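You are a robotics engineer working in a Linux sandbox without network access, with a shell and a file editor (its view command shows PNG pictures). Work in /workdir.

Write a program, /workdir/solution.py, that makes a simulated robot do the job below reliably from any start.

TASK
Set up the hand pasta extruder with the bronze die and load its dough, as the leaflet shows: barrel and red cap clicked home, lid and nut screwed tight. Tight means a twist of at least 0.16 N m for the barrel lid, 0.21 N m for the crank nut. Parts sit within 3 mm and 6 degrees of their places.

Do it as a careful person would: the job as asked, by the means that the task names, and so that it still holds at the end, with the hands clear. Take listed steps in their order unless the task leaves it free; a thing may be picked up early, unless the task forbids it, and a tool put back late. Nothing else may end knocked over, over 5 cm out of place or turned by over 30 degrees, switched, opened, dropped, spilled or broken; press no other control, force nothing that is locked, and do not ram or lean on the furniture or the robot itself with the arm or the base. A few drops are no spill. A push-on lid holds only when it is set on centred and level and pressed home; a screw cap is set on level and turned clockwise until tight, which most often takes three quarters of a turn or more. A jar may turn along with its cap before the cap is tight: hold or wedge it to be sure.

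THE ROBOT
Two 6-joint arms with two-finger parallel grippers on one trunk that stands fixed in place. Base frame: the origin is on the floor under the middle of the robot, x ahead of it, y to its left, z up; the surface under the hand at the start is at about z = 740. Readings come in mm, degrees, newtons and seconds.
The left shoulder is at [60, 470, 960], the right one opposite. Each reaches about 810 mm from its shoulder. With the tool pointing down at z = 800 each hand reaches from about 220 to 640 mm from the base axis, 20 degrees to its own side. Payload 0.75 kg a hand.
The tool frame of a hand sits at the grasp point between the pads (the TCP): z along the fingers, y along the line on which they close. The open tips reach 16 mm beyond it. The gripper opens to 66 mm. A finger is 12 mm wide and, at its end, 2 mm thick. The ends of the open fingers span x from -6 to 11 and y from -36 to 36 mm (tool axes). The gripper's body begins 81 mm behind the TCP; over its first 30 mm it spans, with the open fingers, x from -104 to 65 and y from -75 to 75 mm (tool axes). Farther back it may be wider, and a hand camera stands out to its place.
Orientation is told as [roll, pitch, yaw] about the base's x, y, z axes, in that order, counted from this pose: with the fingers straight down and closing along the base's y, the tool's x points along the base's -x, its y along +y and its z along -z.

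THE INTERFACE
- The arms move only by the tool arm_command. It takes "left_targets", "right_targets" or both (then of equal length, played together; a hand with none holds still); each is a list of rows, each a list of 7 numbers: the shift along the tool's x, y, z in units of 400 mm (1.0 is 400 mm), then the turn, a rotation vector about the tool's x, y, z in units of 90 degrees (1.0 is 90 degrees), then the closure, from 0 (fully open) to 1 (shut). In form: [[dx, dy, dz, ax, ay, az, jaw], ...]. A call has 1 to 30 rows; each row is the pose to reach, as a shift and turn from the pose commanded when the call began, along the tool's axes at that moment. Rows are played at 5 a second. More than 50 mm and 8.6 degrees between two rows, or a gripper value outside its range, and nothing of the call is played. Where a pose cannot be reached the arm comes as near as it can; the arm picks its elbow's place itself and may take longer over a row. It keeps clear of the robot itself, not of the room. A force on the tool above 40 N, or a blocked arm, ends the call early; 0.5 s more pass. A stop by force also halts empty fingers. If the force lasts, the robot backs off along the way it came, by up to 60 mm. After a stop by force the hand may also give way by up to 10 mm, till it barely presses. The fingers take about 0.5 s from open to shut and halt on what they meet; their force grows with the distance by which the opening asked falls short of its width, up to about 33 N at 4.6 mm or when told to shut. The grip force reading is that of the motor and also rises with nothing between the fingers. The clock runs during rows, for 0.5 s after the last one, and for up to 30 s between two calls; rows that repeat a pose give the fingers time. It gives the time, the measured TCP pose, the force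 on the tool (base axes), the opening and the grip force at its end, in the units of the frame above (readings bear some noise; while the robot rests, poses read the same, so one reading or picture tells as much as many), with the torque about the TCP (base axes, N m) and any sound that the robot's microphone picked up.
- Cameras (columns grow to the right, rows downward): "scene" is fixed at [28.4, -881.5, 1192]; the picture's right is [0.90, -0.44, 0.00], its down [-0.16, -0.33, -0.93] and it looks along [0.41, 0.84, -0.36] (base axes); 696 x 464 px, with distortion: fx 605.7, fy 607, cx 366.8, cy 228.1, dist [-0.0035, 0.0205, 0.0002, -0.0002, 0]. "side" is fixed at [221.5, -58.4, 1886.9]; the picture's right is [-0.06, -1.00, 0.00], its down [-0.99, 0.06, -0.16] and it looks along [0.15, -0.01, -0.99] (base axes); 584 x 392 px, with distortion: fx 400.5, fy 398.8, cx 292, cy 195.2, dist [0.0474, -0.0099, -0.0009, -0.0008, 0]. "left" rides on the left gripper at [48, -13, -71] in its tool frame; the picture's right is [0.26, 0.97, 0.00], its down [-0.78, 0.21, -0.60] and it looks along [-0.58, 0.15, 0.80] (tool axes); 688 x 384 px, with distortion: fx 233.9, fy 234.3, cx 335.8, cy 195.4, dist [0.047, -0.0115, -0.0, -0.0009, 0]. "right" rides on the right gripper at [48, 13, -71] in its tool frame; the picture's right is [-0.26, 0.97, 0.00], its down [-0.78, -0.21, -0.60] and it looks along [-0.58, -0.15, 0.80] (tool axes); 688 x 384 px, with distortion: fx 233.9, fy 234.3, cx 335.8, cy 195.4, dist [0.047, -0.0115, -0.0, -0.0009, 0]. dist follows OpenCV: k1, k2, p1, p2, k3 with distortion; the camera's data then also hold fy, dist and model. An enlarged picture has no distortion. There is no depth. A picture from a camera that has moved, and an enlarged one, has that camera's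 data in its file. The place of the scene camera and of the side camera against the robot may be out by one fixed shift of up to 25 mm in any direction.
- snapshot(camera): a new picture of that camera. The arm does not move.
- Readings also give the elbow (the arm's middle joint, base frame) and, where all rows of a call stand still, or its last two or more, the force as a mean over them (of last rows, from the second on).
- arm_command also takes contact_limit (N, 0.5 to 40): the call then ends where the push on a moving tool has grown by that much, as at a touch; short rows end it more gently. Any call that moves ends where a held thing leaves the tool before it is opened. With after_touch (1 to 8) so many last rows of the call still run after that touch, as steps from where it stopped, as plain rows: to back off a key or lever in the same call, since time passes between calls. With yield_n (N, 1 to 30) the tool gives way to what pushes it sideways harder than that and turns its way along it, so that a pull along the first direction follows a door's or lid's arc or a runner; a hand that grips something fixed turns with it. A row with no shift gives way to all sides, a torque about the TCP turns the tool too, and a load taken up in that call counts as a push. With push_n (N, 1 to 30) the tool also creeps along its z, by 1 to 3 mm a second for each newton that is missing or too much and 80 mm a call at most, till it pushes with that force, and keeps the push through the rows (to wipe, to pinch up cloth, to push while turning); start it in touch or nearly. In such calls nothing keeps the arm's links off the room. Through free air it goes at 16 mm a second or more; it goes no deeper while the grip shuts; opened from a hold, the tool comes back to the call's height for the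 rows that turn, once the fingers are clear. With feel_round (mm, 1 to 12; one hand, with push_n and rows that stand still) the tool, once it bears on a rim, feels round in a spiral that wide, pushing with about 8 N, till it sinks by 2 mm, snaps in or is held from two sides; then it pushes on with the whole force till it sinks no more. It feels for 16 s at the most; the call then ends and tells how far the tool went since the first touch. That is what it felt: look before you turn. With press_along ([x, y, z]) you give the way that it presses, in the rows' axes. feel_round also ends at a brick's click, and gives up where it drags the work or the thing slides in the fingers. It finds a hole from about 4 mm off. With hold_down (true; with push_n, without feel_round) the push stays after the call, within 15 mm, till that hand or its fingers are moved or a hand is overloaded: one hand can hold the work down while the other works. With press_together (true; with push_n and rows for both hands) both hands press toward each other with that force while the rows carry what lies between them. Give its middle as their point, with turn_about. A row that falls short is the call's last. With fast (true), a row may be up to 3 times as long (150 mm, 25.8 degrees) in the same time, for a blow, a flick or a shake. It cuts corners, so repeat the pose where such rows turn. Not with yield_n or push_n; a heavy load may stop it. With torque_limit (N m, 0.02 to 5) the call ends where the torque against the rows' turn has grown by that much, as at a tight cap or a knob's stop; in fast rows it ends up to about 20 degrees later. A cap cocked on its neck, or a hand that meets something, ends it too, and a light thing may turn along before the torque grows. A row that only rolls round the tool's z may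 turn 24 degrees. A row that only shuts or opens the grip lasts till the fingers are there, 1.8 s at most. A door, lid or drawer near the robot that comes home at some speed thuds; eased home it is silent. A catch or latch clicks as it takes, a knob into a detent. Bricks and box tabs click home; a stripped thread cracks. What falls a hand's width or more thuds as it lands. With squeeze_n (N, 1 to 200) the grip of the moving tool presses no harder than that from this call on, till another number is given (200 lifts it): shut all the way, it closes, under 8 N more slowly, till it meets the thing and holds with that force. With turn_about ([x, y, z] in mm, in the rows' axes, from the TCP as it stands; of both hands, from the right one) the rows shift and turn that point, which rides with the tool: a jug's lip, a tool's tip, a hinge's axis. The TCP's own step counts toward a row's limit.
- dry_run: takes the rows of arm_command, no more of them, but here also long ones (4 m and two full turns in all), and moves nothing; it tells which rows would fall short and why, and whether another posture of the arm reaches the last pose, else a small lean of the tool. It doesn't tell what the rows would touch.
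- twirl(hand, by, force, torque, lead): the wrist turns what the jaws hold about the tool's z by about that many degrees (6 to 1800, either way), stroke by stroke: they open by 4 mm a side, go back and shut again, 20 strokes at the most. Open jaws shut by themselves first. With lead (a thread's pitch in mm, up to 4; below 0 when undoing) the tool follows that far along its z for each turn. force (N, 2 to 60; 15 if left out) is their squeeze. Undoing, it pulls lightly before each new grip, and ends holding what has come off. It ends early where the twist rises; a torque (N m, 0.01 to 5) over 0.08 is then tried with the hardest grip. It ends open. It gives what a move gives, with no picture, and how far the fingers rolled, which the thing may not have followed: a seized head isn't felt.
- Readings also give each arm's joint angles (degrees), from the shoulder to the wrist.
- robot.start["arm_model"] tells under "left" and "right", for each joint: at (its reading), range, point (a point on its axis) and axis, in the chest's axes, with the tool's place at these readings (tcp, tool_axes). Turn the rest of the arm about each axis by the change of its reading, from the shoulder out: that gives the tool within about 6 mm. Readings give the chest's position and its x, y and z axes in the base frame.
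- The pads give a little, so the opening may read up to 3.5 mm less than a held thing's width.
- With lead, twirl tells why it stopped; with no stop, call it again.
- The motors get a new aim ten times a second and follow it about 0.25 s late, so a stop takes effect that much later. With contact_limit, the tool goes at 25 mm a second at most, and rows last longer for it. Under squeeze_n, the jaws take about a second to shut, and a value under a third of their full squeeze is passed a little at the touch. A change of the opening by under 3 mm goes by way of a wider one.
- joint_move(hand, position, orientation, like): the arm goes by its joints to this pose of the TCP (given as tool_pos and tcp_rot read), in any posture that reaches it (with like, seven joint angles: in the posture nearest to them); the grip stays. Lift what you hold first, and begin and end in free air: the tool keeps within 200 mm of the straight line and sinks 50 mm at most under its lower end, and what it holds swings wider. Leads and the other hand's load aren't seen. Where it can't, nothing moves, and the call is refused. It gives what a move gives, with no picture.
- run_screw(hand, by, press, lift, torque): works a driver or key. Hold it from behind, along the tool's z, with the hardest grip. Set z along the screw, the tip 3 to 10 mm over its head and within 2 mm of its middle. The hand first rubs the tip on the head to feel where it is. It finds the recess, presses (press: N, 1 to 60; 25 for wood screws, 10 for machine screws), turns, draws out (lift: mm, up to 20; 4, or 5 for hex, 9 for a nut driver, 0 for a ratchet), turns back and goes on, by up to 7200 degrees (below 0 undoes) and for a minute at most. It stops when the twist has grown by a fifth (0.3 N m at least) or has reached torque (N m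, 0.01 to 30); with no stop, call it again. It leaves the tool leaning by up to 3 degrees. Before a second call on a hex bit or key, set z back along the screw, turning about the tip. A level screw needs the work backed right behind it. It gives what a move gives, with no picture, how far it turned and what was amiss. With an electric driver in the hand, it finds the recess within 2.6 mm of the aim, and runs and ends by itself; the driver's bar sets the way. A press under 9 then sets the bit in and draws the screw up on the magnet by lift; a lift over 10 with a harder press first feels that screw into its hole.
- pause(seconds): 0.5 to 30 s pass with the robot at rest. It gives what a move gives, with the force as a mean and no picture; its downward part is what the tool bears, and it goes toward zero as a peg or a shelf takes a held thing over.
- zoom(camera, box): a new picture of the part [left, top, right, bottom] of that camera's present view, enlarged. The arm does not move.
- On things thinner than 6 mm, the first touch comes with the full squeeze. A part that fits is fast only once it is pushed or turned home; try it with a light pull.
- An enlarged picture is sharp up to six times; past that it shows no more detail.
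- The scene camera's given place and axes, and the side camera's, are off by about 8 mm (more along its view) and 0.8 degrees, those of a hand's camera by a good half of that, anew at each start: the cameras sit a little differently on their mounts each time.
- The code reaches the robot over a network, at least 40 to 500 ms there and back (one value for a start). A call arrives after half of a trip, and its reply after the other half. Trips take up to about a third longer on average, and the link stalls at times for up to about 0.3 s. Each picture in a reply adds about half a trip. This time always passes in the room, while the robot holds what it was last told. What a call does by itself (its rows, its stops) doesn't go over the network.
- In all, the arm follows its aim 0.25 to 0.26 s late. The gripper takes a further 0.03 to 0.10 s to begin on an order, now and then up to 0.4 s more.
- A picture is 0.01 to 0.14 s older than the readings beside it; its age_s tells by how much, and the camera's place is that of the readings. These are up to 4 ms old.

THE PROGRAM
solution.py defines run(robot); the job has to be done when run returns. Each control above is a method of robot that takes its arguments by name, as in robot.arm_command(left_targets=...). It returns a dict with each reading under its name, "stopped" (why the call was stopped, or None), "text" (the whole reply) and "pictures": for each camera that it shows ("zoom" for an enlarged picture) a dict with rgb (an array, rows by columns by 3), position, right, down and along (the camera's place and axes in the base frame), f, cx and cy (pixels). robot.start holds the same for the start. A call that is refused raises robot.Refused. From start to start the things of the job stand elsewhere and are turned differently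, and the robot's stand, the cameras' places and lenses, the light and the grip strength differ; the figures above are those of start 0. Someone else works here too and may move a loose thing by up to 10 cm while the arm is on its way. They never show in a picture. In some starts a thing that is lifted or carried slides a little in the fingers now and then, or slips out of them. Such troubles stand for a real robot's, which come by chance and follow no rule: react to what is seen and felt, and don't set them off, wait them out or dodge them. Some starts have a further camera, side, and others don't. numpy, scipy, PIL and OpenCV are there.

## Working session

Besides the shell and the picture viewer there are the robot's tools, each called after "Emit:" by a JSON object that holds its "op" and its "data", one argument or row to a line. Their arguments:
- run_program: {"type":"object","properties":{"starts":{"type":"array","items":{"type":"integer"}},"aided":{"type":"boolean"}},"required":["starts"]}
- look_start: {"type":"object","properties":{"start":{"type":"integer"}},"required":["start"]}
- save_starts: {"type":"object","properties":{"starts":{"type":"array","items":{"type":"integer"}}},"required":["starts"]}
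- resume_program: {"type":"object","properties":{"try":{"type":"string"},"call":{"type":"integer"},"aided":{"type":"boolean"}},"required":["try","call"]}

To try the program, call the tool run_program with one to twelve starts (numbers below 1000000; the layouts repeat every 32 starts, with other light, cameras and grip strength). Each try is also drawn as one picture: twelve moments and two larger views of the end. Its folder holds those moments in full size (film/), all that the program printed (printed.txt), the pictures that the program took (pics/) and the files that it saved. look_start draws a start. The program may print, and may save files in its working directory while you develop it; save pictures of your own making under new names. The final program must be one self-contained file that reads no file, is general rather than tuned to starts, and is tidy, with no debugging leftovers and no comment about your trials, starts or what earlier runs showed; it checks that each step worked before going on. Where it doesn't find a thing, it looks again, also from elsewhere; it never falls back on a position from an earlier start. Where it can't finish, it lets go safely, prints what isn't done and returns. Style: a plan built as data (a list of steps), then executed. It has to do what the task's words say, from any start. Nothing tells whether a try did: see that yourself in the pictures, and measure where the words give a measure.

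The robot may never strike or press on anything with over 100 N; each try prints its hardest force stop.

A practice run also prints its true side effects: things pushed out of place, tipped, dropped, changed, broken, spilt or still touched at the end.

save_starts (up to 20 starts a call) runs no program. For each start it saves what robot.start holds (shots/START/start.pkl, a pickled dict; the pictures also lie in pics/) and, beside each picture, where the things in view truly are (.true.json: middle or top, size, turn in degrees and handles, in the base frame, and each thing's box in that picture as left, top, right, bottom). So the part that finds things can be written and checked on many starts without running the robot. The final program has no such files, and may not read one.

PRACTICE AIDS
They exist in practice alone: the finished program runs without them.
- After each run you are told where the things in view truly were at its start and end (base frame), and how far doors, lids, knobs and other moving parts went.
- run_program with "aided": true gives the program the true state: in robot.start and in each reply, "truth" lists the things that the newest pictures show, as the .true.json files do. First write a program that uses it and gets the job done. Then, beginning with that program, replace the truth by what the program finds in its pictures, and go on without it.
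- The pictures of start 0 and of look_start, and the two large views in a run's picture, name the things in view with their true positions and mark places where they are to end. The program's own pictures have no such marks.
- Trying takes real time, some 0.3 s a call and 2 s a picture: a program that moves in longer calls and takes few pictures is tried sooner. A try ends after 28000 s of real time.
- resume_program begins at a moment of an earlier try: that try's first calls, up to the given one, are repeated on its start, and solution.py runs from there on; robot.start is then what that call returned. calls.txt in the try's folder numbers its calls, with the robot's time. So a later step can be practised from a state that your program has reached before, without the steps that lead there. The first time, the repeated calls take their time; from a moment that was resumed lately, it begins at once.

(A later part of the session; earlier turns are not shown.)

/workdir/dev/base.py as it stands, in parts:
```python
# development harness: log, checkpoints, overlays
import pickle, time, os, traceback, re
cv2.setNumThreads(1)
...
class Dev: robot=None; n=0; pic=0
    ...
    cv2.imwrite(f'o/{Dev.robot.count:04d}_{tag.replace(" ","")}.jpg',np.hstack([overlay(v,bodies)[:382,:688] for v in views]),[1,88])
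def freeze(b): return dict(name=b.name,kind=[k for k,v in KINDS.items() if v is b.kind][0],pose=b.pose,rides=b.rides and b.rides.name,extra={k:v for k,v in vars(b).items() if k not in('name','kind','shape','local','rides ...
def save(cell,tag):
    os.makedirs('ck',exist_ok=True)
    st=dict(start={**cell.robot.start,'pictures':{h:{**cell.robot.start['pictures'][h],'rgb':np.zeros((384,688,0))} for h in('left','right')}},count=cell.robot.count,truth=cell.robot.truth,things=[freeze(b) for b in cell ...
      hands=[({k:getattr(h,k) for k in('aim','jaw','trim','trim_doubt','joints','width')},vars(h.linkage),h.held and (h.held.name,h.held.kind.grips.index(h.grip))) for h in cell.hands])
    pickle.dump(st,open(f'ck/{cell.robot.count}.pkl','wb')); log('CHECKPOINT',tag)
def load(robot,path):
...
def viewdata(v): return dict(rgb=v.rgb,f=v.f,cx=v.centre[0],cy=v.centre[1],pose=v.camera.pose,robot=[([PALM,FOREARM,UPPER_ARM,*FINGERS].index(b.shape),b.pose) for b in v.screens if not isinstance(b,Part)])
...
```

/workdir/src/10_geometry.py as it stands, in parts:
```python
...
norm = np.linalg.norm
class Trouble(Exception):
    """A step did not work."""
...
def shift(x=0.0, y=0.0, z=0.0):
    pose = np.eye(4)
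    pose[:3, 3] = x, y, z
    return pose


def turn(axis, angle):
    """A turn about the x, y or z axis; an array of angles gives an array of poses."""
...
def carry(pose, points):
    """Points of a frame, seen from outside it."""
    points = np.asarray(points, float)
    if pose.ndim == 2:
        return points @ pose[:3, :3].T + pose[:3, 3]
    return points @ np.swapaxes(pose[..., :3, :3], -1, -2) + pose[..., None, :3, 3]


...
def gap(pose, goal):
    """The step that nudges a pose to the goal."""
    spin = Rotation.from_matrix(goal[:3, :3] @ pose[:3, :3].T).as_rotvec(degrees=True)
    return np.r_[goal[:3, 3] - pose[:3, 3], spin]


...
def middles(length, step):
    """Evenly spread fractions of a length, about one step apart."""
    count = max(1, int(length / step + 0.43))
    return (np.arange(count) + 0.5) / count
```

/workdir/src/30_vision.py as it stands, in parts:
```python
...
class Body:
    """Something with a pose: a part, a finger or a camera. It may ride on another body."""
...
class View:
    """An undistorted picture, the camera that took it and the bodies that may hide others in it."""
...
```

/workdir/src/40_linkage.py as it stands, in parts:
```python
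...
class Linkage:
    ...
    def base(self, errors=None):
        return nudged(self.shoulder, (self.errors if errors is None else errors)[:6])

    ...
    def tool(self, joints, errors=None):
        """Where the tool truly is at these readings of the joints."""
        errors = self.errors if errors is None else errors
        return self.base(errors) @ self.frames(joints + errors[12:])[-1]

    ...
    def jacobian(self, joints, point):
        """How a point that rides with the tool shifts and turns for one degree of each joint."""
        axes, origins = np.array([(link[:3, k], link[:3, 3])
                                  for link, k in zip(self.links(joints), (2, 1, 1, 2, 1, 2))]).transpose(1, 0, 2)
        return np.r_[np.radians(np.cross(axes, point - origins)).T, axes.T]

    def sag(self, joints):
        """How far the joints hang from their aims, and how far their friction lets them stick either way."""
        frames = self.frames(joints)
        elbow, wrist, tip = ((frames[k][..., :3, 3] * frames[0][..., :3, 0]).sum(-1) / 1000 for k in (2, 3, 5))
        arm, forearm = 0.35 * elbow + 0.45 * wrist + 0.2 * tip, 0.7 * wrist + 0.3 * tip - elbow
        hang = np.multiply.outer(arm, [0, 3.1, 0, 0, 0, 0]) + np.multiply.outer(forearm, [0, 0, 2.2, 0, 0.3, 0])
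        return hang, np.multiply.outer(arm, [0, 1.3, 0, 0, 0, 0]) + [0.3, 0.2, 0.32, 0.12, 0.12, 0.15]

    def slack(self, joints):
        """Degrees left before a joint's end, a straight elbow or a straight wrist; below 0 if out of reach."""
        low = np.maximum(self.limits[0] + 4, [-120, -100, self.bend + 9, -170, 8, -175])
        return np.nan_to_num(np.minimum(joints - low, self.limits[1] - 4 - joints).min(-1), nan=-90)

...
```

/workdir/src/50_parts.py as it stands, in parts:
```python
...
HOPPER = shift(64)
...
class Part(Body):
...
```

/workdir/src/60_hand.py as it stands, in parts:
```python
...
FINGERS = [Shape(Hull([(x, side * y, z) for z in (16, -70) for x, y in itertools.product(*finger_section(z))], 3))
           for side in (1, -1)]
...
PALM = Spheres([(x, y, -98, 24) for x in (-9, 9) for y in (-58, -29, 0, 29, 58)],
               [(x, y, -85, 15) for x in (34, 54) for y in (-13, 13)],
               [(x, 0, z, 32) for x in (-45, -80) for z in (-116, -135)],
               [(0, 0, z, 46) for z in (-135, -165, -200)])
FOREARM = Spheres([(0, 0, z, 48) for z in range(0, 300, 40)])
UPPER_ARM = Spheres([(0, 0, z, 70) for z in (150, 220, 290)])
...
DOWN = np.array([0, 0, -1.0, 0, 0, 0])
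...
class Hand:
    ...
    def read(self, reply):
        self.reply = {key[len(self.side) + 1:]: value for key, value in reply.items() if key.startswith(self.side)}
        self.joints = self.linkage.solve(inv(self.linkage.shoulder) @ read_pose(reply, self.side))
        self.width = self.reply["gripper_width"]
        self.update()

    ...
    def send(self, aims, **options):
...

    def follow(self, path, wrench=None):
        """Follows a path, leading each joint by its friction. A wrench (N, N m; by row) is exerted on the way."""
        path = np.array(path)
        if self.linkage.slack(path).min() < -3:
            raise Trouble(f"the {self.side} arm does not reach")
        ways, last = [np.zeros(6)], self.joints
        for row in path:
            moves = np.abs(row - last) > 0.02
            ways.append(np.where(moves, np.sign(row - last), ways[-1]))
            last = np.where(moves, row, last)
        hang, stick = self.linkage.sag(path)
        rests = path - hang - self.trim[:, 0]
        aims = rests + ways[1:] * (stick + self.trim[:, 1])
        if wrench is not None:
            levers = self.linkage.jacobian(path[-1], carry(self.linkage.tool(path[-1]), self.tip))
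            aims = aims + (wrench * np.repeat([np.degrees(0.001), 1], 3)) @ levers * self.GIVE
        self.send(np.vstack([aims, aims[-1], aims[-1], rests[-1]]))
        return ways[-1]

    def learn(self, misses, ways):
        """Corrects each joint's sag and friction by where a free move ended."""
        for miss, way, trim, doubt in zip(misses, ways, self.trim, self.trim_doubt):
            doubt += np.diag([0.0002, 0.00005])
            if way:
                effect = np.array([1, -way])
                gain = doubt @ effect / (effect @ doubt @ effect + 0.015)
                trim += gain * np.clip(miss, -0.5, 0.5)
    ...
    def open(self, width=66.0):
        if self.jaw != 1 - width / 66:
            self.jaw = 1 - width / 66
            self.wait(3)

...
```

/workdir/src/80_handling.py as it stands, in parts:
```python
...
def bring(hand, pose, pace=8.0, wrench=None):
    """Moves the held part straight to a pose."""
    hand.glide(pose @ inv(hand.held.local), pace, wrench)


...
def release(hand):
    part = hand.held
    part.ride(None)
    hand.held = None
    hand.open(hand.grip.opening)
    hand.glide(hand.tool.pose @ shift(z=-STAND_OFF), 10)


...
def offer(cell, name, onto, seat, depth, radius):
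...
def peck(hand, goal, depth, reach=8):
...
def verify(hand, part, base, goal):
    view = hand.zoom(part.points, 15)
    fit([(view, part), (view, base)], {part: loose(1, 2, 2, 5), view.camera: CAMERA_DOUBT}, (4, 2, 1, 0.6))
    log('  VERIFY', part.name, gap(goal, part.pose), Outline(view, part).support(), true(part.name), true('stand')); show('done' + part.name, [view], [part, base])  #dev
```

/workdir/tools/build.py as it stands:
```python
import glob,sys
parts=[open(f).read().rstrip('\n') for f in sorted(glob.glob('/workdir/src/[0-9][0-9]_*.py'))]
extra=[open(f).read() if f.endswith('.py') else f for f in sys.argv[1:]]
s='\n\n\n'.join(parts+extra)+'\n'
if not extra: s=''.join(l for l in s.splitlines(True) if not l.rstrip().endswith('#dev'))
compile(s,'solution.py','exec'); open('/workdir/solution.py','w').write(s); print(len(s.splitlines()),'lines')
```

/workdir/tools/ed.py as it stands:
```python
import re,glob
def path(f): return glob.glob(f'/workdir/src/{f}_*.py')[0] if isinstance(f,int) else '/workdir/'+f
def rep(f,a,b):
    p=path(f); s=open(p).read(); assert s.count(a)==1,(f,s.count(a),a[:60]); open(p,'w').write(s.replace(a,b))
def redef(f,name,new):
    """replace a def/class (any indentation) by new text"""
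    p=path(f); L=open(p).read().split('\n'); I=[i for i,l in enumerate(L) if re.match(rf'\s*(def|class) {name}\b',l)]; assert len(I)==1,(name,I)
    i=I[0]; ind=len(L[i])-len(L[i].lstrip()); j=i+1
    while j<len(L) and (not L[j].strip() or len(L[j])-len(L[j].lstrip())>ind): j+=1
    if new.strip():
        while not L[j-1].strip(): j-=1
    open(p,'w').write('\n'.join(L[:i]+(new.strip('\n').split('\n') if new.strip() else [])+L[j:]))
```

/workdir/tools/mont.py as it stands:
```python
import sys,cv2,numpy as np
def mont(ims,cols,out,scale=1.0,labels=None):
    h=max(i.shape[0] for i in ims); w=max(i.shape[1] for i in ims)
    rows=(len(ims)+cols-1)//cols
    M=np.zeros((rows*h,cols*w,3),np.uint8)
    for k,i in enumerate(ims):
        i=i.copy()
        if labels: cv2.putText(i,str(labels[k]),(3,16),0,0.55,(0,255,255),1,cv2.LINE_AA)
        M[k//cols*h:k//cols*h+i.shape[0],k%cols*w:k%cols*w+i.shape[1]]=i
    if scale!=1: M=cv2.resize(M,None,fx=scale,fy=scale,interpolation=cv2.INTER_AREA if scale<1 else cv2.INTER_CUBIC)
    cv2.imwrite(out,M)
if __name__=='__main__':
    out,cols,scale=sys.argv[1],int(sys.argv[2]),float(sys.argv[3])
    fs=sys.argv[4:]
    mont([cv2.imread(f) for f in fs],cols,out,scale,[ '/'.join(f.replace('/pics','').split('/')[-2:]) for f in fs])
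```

```bash
cd /workdir && cat runs/013*/log.txt | cut -c1-330
```

```text
  66    0.0   0.7 ['stand', 'pan', 'wire arm', 'die', 'funnel', 'auger', 'crank', 'ball', 'ball2', 'pusher', 'cap', 'barrel', 'lid', 'nut', 'steel die', 'board', 'block', 'leaflet']
  67  130.3   1.1 TEXT arm_command left joints allow a turn about the tool's z of: [90.0, -250.0]
  68  130.3   1.2 take wire arm left tilt 0.00 moved [ 0.9  1.2 -1.3 -0.  -0.1  1.8] support 0.76
  70  135.3   1.2   at grip [ 1.1 -0.6 -0.3  0.2 -0.4 -0.6]
  71  137.2   1.2   shut 16.80 33.20 [ 0.2 -0.6 -0.2  0.2 -0.1 -0.4]
  73  140.2   1.3   hold [ 2.8 -1.5 -2.6  1.6  2.5  1.2] support 0.76 w 16.80
  75  151.1   1.6 TEXT arm_command right joints allow a turn about the tool's z of: [240.0, -110.0]
  79  153.5   1.9   gauge [ 2.6 -0.  -1.6  1.6 -2.6 -0.2] sd [0.05, 0.12, 0.08, 0.18, 0.14, 0.16] sup [0.74, 0.77, 0.75, 0.91, 0.97, 0.96] cams [array([ 0.3, -0.8,  0.8,  0. ,  0.2, -0.1]), array([-0.3,  1. , -0.5,  0.1, -0.2,  0. ])]
  79  153.5   1.9 CHECKPOINT offered wire arm
  80  156.0   1.9   above [ 0.3  1.  36.3  0.1  0.3 -0.1]
  81  159.0   2.0   peck [ 0.1  0.6 -0.4  0.2 -0.1  0.2] [-3.4, 2.7, -1.7]
  82  161.8   2.0   down [-0.1  0.3  0.9 -0.1  0.1  0.1]
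  83  163.6   2.0   press 2 [ 0.2  0.7  1.1  0.1 -0.   0.1] [-3.0, 2.1, -1.7] 16.80
  86  167.9   2.1   VERIFY wire arm [ 0.  -0.2  0.8 -1.1 -0.8 -0.8] 0.57 TRUE[410.0, 118.0, 800.0] yaw 164.0 tilt 3 z [783.0, 817.0] TRUE[481.0, 6.0, 785.0] yaw -90.0 tilt 0 z [740.0, 831.0]
  86  167.9   2.1 CHECKPOINT done wire arm
  88  172.2   2.8 take die right tilt 15.00 moved [-1.  -0.1 -0.9  0.2 -0.2  4.8] support 0.92
  90  177.2   2.8   at grip [-2.9  1.9  0.3  0.1  0.2  0.1]
  91  178.9   2.8   shut 11.80 33.10 [-2.3  1.5  0.1 -0.   0.   0.3]
  93  181.9   2.9   hold [-0.2 -0.2  1.   0.2 -0.7 -0.2] support 0.95 w 11.80
  99  199.5   3.4   gauge [-0.2 -0.3  0.9 -0.2  1.3 -0.2] sd [0.06, 0.06, 0.06, 0.18, 0.16, 3.0] sup [0.94, 0.88, 0.95, 0.85] cams [array([ 0.1, -0.1,  0.9, -0. ,  0. , -0. ]), array([-1.3, -0.1, -0.7,  0.1, -0.1, -0.2])]
  99  199.5   3.5 CHECKPOINT offered die
 100  201.9   3.5   above [-0.9 -1.1 22.8 -0.3  0.2 -0.1]
 101  204.5   3.5   peck [-0.3 -1.2 -3.6 -0.1  0.3  0.1] [0.0, -0.5, -1.4]
 102  206.7   3.5   down [-0.1 -0.5  0.9 -0.1 -0.1  0.1]
 103  208.4   3.5   press 2 [-0.7  0.6  0.6  0.1  0.2 -0. ] [-1.8, -1.3, -1.6] 11.80
 106  213.0   3.6   VERIFY die [-0.6  1.8  0.6 -0.8 -0.3 -0. ] 0.97 TRUE[471.0, 1.0, 820.0] yaw -166.0 tilt 0 z [809.0, 831.0] TRUE[481.0, 6.0, 785.0] yaw -90.0 tilt 0 z [740.0, 831.0]
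 106  213.0   3.6 CHECKPOINT done die
 110  225.0   4.4 take cap left tilt 5.00 moved [ 0.2  1.3 -0.3 -0.1 -0.2 -3.7] support 0.96
 112  230.0   4.4   at grip [ 0.9 -0.9 -0.6 -0.2 -0.2 -0. ]
 113  231.8   4.5   shut 16.00 33.10 [ 1.4 -0.4 -1.2 -0.  -0.3 -0.1]
 115  234.7   4.6   hold [-1.1 -0.   2.4  0.2 -0.9  0. ] support 0.96 w 16.00
 120  245.8   5.1   gauge [-0.5 -1.1 -1.8  0.5  0.7  3.6] sd [0.08, 0.11, 0.09, 0.3, 0.28, 1.25] sup [0.95, 0.89, 0.96, 0.89] cams [array([-0.5, -1.2,  0.3,  0.1,  0. , -0.1]), array([-0.2, -0.1,  0.4, -0.1, -0.1, -0.1])]
 120  245.8   5.1 CHECKPOINT offered cap
 121  248.1   5.1   above [-1.1 -0.5 13.9 -0.1  0.5  0.4]
 122  250.9   5.1   peck [ 0.1  0.1  1.1  0.   0.1 -0.1] [1.0, -0.4, -0.2]
 123  252.9   5.1   down [ 0.5 -0.6  2.  -0.1 -0.   0.2]
 124  254.7   5.1   press 2 [ 0.4 -0.6  2.1 -0.1 -0.1  0. ] [-3.2, 0.8, 1.5] 16.00
 125  256.5   5.1 TEXT arm_command left joints allow a turn about the tool's z of: [170.0, -170.0] | heard: snap
 125  256.5   5.2   press 5 [-0.2  0.2  1.2  0.1 -0.1 -0.1] [-2.2, 0.7, -1.2] 16.00
 126  258.3   5.2   press 9 [-0.3  0.1  1.1 -0.2  0.3  0. ] [-2.4, 1.9, -1.5] 16.00
 127  260.1   5.2   press 14 [-0.3  0.2  1.2  0.2 -0.   0.2] [-4.8, 3.5, -5.5] 16.00
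 128  261.9   5.2   press 20 [-0.1  0.1  1.1 -0.4  0.1  0.1] [0.6, -1.9, -1.2] 16.00
 131  266.7   5.3   VERIFY cap [-0.   0.5  0.9  0.5 -0.   0.1] 0.93 TRUE[471.0, 88.0, 821.0] yaw -141.0 tilt 0 z [813.0, 829.0] TRUE[481.0, 6.0, 785.0] yaw -90.0 tilt 0 z [740.0, 831.0]
 131  266.7   5.3 CHECKPOINT done cap
 135  278.4   5.9 take barrel right tilt 25.00 moved [-0.8 -0.1 -3.8 -0.1  0.2 -0.6] support 0.82
 136  282.3   5.9   at grip [ 1.9  0.5  1.  -0.2  0.1  0.4]
 137  284.1   5.9   shut 49.40 33.00 [ 1.6  0.3 -0.8 -0.3 -0.   0.4]
 139  287.3   6.0   hold [-0.4  0.9 -0.9 -0.3 -0.1  0.5] support 0.84 w 49.40
 147  308.1   6.8   gauge [ 0.4 -0.4  0.6  0.2 -0.2  0.1] sd [0.1, 0.1, 0.11, 0.07, 0.06, 0.08] sup [0.84, 0.91, 0.78, 0.84, 0.83, 0.85] cams [array([ 0.1, -0.7,  0.4,  0. , -0.1,  0.1]), array([-2.3,  0.6, -0.9, -0.1, -0.4, -0.2])]
 147  308.1   6.9 CHECKPOINT offered barrel
 148  311.2   6.9   above [-2.9 -2.9 14.8 -0.5  0.5  0.2]
 149  313.8   6.9   peck [ 0.4 -0.2  2.9  0.3 -0.2  0. ] [3.5, 5.4, 2.8]
 150  316.0   6.9   down [ 0.8  3.5  4.4  0.5 -0.6  0.2]
 151  318.1   6.9   press 2 [ 0.6  1.7  4.8  0.4 -0.3  0.1] [-4.3, -2.3, -2.9] 49.40
 152  320.1   6.9   press 5 [ 0.3  2.8  3.4  0.5 -0.3  0. ] [-1.9, -0.2, -2.2] 49.40
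 153  322.1   6.9   press 9 [ 0.2  3.   2.9  0.3 -0.1  0.2] [3.3, 5.4, 1.4] 49.40
 154  324.1   6.9   press 14 [-2.6 -2.6  1.2 -0.4  0.2  0.3] [-4.8, -6.4, -2.6] 49.40
 155  324.1   6.9 Traceback (most recent call last):
  File "solution.py", line 1503, in run
    try: experiment(robot)
         ~~~~~~~~~~^^^^^^^
  File "solution.py", line 1518, in experiment
    bring(hand,goal,4); log('  down',gap(goal,hand.held.pose)); press(hand,goal,F); release(hand); verify(hand.other,cell[name],cell[onto],goal); save(cell,'done '+name)
                                                                ~~~~~^^^^^^^^^^^^^
  File "solution.py", line 1511, in press
    bring(hand,goal,3,F*DOWN); log('  press',F,gap(goal,hand.held.pose),hand.reply['contact_force'],hand.width)
    ~~~~~^^^^^^^^^^^^^^^^^^^^
  File "solution.py", line 1353, in bring
    hand.glide(pose @ inv(hand.held.local), pace, wrench)
    ~~~~~~~~~~^^^^^^^^^^^^^^^^^^^^^^^^^^^^^^^^^^^^^^^^^^^
  File "solution.py", line 990, in glide
    self.follow(self.line(self.tool.pose, goal, paced(max(norm(step[:3]) / pace, norm(step[3:]) / 5))), wrench)
    ~~~~~~~~~~~^^^^^^^^^^^^^^^^^^^^^^^^^^^^^^^^^^^^^^^^^^^^^^^^^^^^^^^^^^^^^^^^^^^^^^^^^^^^^^^^^^^^^^^^^^^^^^^^
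  File "solution.py", line 965, in follow
    self.send(np.vstack([aims, aims[-1], aims[-1], rests[-1]]))
    ~~~~~~~~~^^^^^^^^^^^^^^^^^^^^^^^^^^^^^^^^^^^^^^^^^^^^^^^^^^
  File "solution.py", line 943, in send
    reply = self.cell.call("arm_command", **{self.side + "_targets": rows.tolist()}, **options)
  File "solution.py", line 1165, in call
    reply = getattr(self.robot, name)(**arguments)
  File "solution.py", line 1449, in f
    s.count+=1; r=getattr(s._r,name)(**kw); s.clock=r.get('clock',s.clock); s.note(r); s.last=r
                  ~~~~~~~~~~~~~~~~~~^^^^^^
           ~~~~~~~~~~~~^^
Refused: row 1 steps farther than a row can; nothing moved

 155  324.1   6.9 END
```

```bash
cd /workdir && cat > tools/ov.py <<'E'
import sys,glob,cv2,numpy as np
# ov.py run cols scale pattern...  -> view/a.png (splits multi-view overlays into tiles)
run,cols,sc=sys.argv[1],int(sys.argv[2]),float(sys.argv[3]); T=[]
for p in sys.argv[4:]:
    for f in sorted(glob.glob(f'/workdir/runs/{run}*/o/*{p}*.jpg' if '_' not in run else f'/workdir/runs/{run.replace("_","_start")}/o/*{p}*.jpg')):
        im=cv2.imread(f); n=max(1,round(im.shape[1]/688)); w=im.shape[1]//n
        for k in range(n):
            t=cv2.resize(im[:,k*w:(k+1)*w],(int(688*sc),int(382*sc)),interpolation=cv2.INTER_AREA); cv2.putText(t,f.split('/')[-1][:-4],(3,12),0,.4,(0,0,255)); T.append(t)
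while len(T)%cols: T.append(T[0]*0)
cv2.imwrite('/workdir/view/a.png',np.vstack([np.hstack(T[i:i+cols]) for i in range(0,len(T),cols)]))
E
python3 tools/ov.py 013 3 0.85 gauge donewire donedie holdwire
```

```text
(no output)
```

View /workdir/view/a.png

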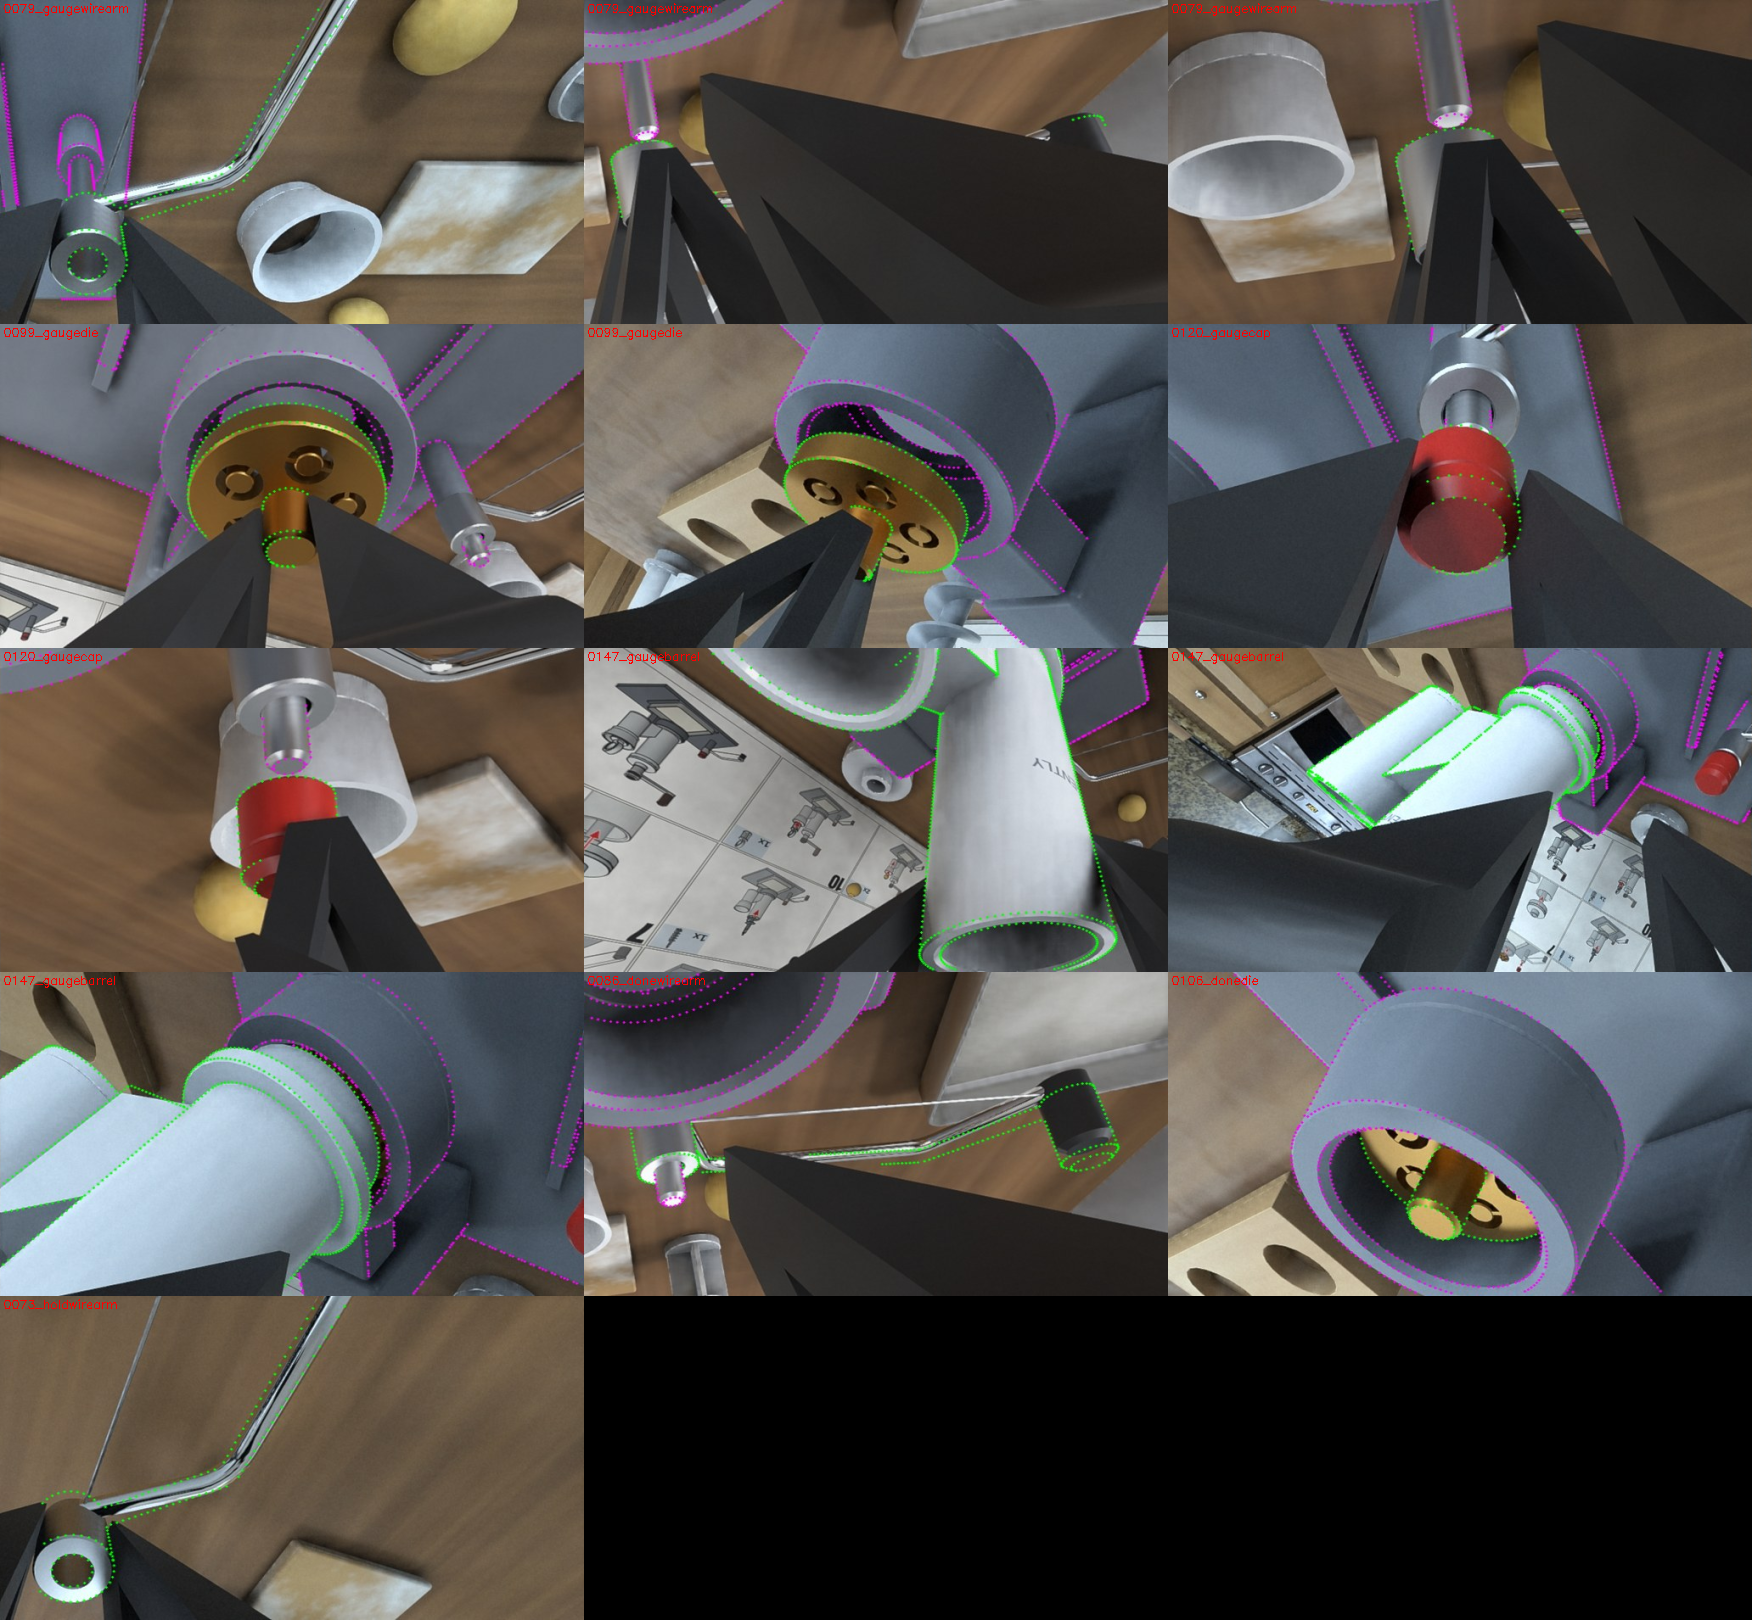

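```bash
cd /workdir && ls runs/013_start0/pics | head -5; du -sh runs/013_start0; df -h /workdir | tail -1; sed -n '66,70p' runs/013_start0/calls.txt
cat > /tmp/e.py <<'E'
exec(open('tools/ed.py').read())
redef(60,'follow','''
    def follow(self, path, wrench=None):
        """Follows a path, leading each joint by its friction. A wrench (N, N m) is exerted on the way."""
        path = np.array(path)
        if self.linkage.slack(path).min() < -3:
            raise Trouble(f"the {self.side} arm does not reach")
        ways, last = [np.zeros(6)], self.joints
        for row in path:
            moves = np.abs(row - last) > 0.02
            ways.append(np.where(moves, np.sign(row - last), ways[-1]))
            last = np.where(moves, row, last)
        hang, stick = self.linkage.sag(path)
        rests = path - hang - self.trim[:, 0]
        aims = rests + ways[1:] * (stick + self.trim[:, 1])
        aims = np.vstack([aims, aims[-1], aims[-1]])
        if wrench is not None:
            levers = self.linkage.jacobian(path[-1], carry(self.linkage.tool(path[-1]), self.tip))
            ramp = middles(norm(wrench), 4.0)
            shares = np.r_[ramp, np.ones(len(aims)), ramp[::-2]]
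            aims = np.pad(aims, ((len(ramp), len(ramp[::2])), (0, 0)), "edge")
            aims += np.outer(shares, (wrench * np.repeat([np.degrees(0.001), 1], 3)) @ levers * self.GIVE)
        q0 = self.joints  #dev
        self.send(np.vstack([aims, rests[-1]]))
        record('moves', (self.side, q0, path[-6:], len(path), ways[-1], aims[-1], rests[-1], self.joints, self.held and self.held.name, wrench, self.trim.copy(), sys._getframe(2).f_code.co_name, sys._getframe(3).f_code.co_name))  #dev
        return ways[-1]
''')
rep('dev/base.py',"import pickle, time, os,","import pickle, time, os, sys,")
rep('dev/base.py',"def freeze(b)",'''    record('views',(tag,Dev.robot.count,[{**viewdata(v),'rgb':cv2.imencode('.jpg',v.rgb,[1,97,cv2.IMWRITE_JPEG_SAMPLING_FACTOR,cv2.IMWRITE_JPEG_SAMPLING_FACTOR_444])[1]} for v in views],[freeze(b) for b in bodies],[freeze(b) for b in views[0].screens if isinstance(b,Part)]))
def record(name,x):
    with open(name+'.pkl','ab') as f: pickle.dump(x,f)
def freeze(b)''')
E
python3 /tmp/e.py
cat >> tools/lib.py <<'E'
def records(f):
    out=[]
    for g in sorted(glob.glob(f)):
        with open(g,'rb') as h:
            while True:
                try: out.append(pickle.load(h))
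                except EOFError: break
    return out
def thaw(r):
    tag,n,V,B,S=r; P={t['name']:Part(t['name'],t['kind'],t['pose']) for t in S+B}
    views=[View({**v,'rgb':cv2.imdecode(v['rgb'],1)},Body(None,v['pose']),[Body([PALM,FOREARM,UPPER_ARM,*FINGERS][i],p) for i,p in v['robot']]+list(P.values())) for v in V]
    return views,[P[t['name']] for t in B]
def log(*a): print(*[f'{x:.2f}' if isinstance(x,float) else x for x in a])
def show(*a): pass
def record(*a): pass
E
cat > dev/e3.py <<'E'
def press(hand,goal,forces):
    for F in forces:
        bring(hand,goal,3,F*DOWN); log('  press',F,gap(goal,hand.held.pose),hand.reply['contact_force'],hand.width)
def experiment(robot):
    cell=load(robot,'/workdir/runs/013_start0/ck/131.pkl')
    for name,onto,seat,depth,r,F in[('barrel','stand',shift(z=74.5)@turn('z',-90),14.1,32,[5,9,14,20,26]),('funnel','barrel',HOPPER@shift(z=95.4),10,25,[2,5]),('auger','barrel',shift(z=14.5)@turn('z',135),135.7,26,[2]),('lid','barrel',shift(z=137.2),67,30,[2])]:
        hand,goal,joint=offer(cell,name,onto,seat,depth,r); save(cell,'offered '+name)
        if name=='lid': break
        try: peck(hand,goal,depth)
        except Trouble as e: log(e)
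        bring(hand,goal,4); log('  down',gap(goal,hand.held.pose)); press(hand,goal,F); release(hand); verify(hand.other,cell[name],cell[onto],goal); save(cell,'done '+name)
E
python3 tools/build.py dev/base.py dev/e3.py
```

```text
086_zoom.json
086_zoom.png
092_zoom.json
092_zoom.png
098_zoom.json
13M	runs/013_start0
/dev/vda        252G  2.2G   79G   3% /
66 125.5 s arm_command
67 130.3 s arm_command
68 130.4 s zoom
69 131.9 s arm_command
70 135.3 s arm_command
1529 lines
```

Emit:
{"op": "resume_program", "data": {
  "try": "013_start0",
  "call": 131,
  "aided": true
}}

```text
start 0: the program ran to its end; ended at 368 s after 40 calls; force stops 0; side effects: hp funnel is still touched; picture: runs/014_start0/film.png
truly, at the start (base frame, mm): small floured pan middle [315.0, 118.0, 750.0], turned -175.0 degrees; swing wire arm middle [401.0, 437.0, 751.0], turned 90.0 degrees; bronze rigatoni die middle [390.0, -184.0, 751.0], turned -165.0 degrees; hopper funnel middle [523.0, 204.0, 758.0], turned -82.0 degrees; feed auger middle [610.0, -134.0, 834.0], turned 101.0 degrees; extruder crank middle [293.0, -325.0, 751.0], turned -83.0 degrees; firm dough ball middle [590.0, 276.0, 754.0], turned -146.0 degrees; firm dough ball middle [431.0, 226.0, 754.0], turned -3.0 degrees; loop pusher middle [449.0, 318.0, 786.0], turned 86.0 degrees; post cap middle [273.0, -41.0, 748.0], turned -165.0 degrees; extruder barrel middle [562.0, -469.0, 815.0], turned 85.0 degrees; barrel lid middle [629.0, 41.0, 755.0], turned 176.0 degrees; crank nut middle [389.0, -353.0, 749.0], turned -50.0 degrees; steel spaghetti die middle [306.0, -115.0, 751.0], turned -90.0 degrees; extruder stand middle [481.0, 6.0, 785.0], turned -90.0 degrees; dough board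 middle [521.0, 315.0, 744.0], turned -90.0 degrees
truly, at the end (base frame, mm): small floured pan middle [315.0, 118.0, 750.0], turned -175.0 degrees; swing wire arm middle [410.0, 117.0, 801.0], turned 165.0 degrees; bronze rigatoni die middle [471.0, 1.0, 820.0], turned -166.0 degrees; hopper funnel middle [464.0, -61.0, 945.0], turned -155.0 degrees; feed auger middle [610.0, -134.0, 834.0], turned 101.0 degrees; extruder crank middle [293.0, -325.0, 751.0], turned -83.0 degrees; firm dough ball middle [590.0, 276.0, 754.0], turned -146.0 degrees; firm dough ball middle [431.0, 226.0, 754.0], turned -3.0 degrees; loop pusher middle [449.0, 318.0, 786.0], turned 86.0 degrees; post cap middle [471.0, 88.0, 821.0], turned -140.0 degrees; extruder barrel middle [471.0, -27.0, 892.0], turned -89.0 degrees; barrel lid middle [629.0, 41.0, 755.0], turned 176.0 degrees; crank nut middle [389.0, -353.0, 749.0], turned -50.0 degrees; extruder stand middle [481.0, 6.0, 785.0], turned -90.0 degrees; steel spaghetti die middle [306.0, -115.0, 751.0], turned -90.0 degrees; drying block middle [531.0, -275.0, 750.0], turned -90.0 degrees
<run_path>.Trouble: the left arm does not reach
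```

```bash
cd /workdir && cat runs/014*/log.txt | cut -c1-260
```

```text
 132  274.0   1.7 TEXT arm_command right joints allow a turn about the tool's z of: [60.0, -280.0]
 135  277.8   1.8 take barrel right tilt 25.00 moved [-0.6 -0.1 -3.7 -0.1  0.2 -0.6] support 0.84
 136  281.6   1.9   at grip [ 1.6  0.8 -0.4 -0.2 -0.1  0.2]
 137  283.4   1.9   shut 49.40 33.40 [ 0.8  0.5 -0.6 -0.4  0.1  0.1]
 139  286.4   1.9   hold [ 0.2  0.9  0.3 -0.4  0.   0.3] support 0.84 w 49.40
 140  291.8   2.0 TEXT arm_command left joints allow a turn about the tool's z of: [160.0, -190.0]
 147  307.1   2.7   gauge [ 0.5 -0.4  0.7  0.2 -0.2  0. ] sd [0.1, 0.1, 0.11, 0.07, 0.06, 0.07] sup [0.83, 0.9, 0.78, 0.81, 0.82, 0.83] cams [array([ 0. , -0.8,  0.4,  0.1, -0.1,  0.1]), array([-1.9,  0.7, -0.7, -0.1, -0.3, -0.3])]
 147  307.1   2.8 CHECKPOINT offered barrel
 148  310.3   2.8   above [ 1.2 -3.  13.8 -0.6 -0.1  0. ]
 149  312.7   2.8   peck [ 0.1 -0.3  2.8  0.1 -0.1  0. ] [-5.5, -4.2, -2.5]
 150  315.1   2.8   down [ 0.3  2.5  4.8  0.5 -0.3  0.3]
 151  317.5   2.8   press 5 [ 0.2  3.   2.9  0.3 -0.3  0.1] [1.8, 3.7, 1.1] 49.40
 152  320.2   2.8   press 9 [-1.2  2.2  2.4  0.3  0.   0.2] [-0.4, 1.0, 1.5] 49.40
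 153  323.0   2.8 TEXT arm_command right joints allow a turn about the tool's z of: [200.0, -140.0] | heard: snap
 153  323.0   2.8   press 14 [-1.6 -0.6 -1.1 -0.1  0.3  0.1] [3.4, 2.3, 5.0] 49.40
 154  326.4   2.9   press 20 [-1.6 -1.4 -1.1 -0.2  0.2  0. ] [3.6, 2.7, -0.1] 49.40
 155  330.0   2.9   press 26 [-2.6 -2.1 -1.9 -0.3  0.6 -0. ] [-1.3, -1.8, -1.2] 49.40
 158  334.6   3.0   VERIFY barrel [-3.1  0.9 -0.6 -1.7 -0.9 -1.3] 0.51 TRUE[471.0, -27.0, 892.0] yaw -89.0 tilt 0 z [817.0, 967.0] TRUE[481.0, 6.0, 785.0] yaw -90.0 tilt 0 z [740.0, 831.0]
 158  334.6   3.0 CHECKPOINT done barrel
 161  339.4   3.5 take funnel left tilt 30.00 moved [ 0.7  1.3 -1.7 -0.1 -0.1 -1.5] support 0.78
 162  343.0   3.5   at grip [-0.4  0.1 -0.5  0.  -0.  -0.5]
 163  344.8   3.5   shut 55.20 32.80 [-2.   0.2 -1.5  0.1  0.2  0. ]
 165  347.8   3.5   hold [-2.5 -0.4  1.   0.4 -0.1 -0.2] support 0.76 w 55.20
 171  368.1   5.1   gauge [-3.6 -2.7  0.4 -5.2 -0.3  1.2] sd [0.12, 0.1, 0.11, 0.12, 0.36, 2.82] sup [0.7, 0.71, 0.5, 0.34] cams [array([-2.4,  1.3,  1.1, -0.1,  0.8, -0.6]), array([-1.7,  1. ,  0.9, -0.2,  0. ,  0.1])]
 171  368.1   5.2 CHECKPOINT offered funnel
 171  368.1   5.2 the left arm does not reach
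 171  368.1   5.2 Traceback (most recent call last):
  File "solution.py", line 1512, in run
    try: experiment(robot)
         ~~~~~~~~~~^^^^^^^
  File "solution.py", line 1528, in experiment
    bring(hand,goal,4); log('  down',gap(goal,hand.held.pose)); press(hand,goal,F); release(hand); verify(hand.other,cell[name],cell[onto],goal); save(cell,'done '+name)
    ~~~~~^^^^^^^^^^^^^
  File "solution.py", line 1359, in bring
    hand.glide(pose @ inv(hand.held.local), pace, wrench)
    ~~~~~~~~~~^^^^^^^^^^^^^^^^^^^^^^^^^^^^^^^^^^^^^^^^^^^
  File "solution.py", line 996, in glide
    self.follow(self.line(self.tool.pose, goal, paced(max(norm(step[:3]) / pace, norm(step[3:]) / 5))), wrench)
    ~~~~~~~~~~~^^^^^^^^^^^^^^^^^^^^^^^^^^^^^^^^^^^^^^^^^^^^^^^^^^^^^^^^^^^^^^^^^^^^^^^^^^^^^^^^^^^^^^^^^^^^^^^^
  File "solution.py", line 953, in follow
    raise Trouble(f"the {self.side} arm does not reach")
<run_path>.Trouble: the left arm does not reach

 171  368.1   5.2 END
```

```bash
cd /workdir && python3 tools/ov.py 014 2 1 prebarrel donebarrel funnel
```

```text
(no output)
```

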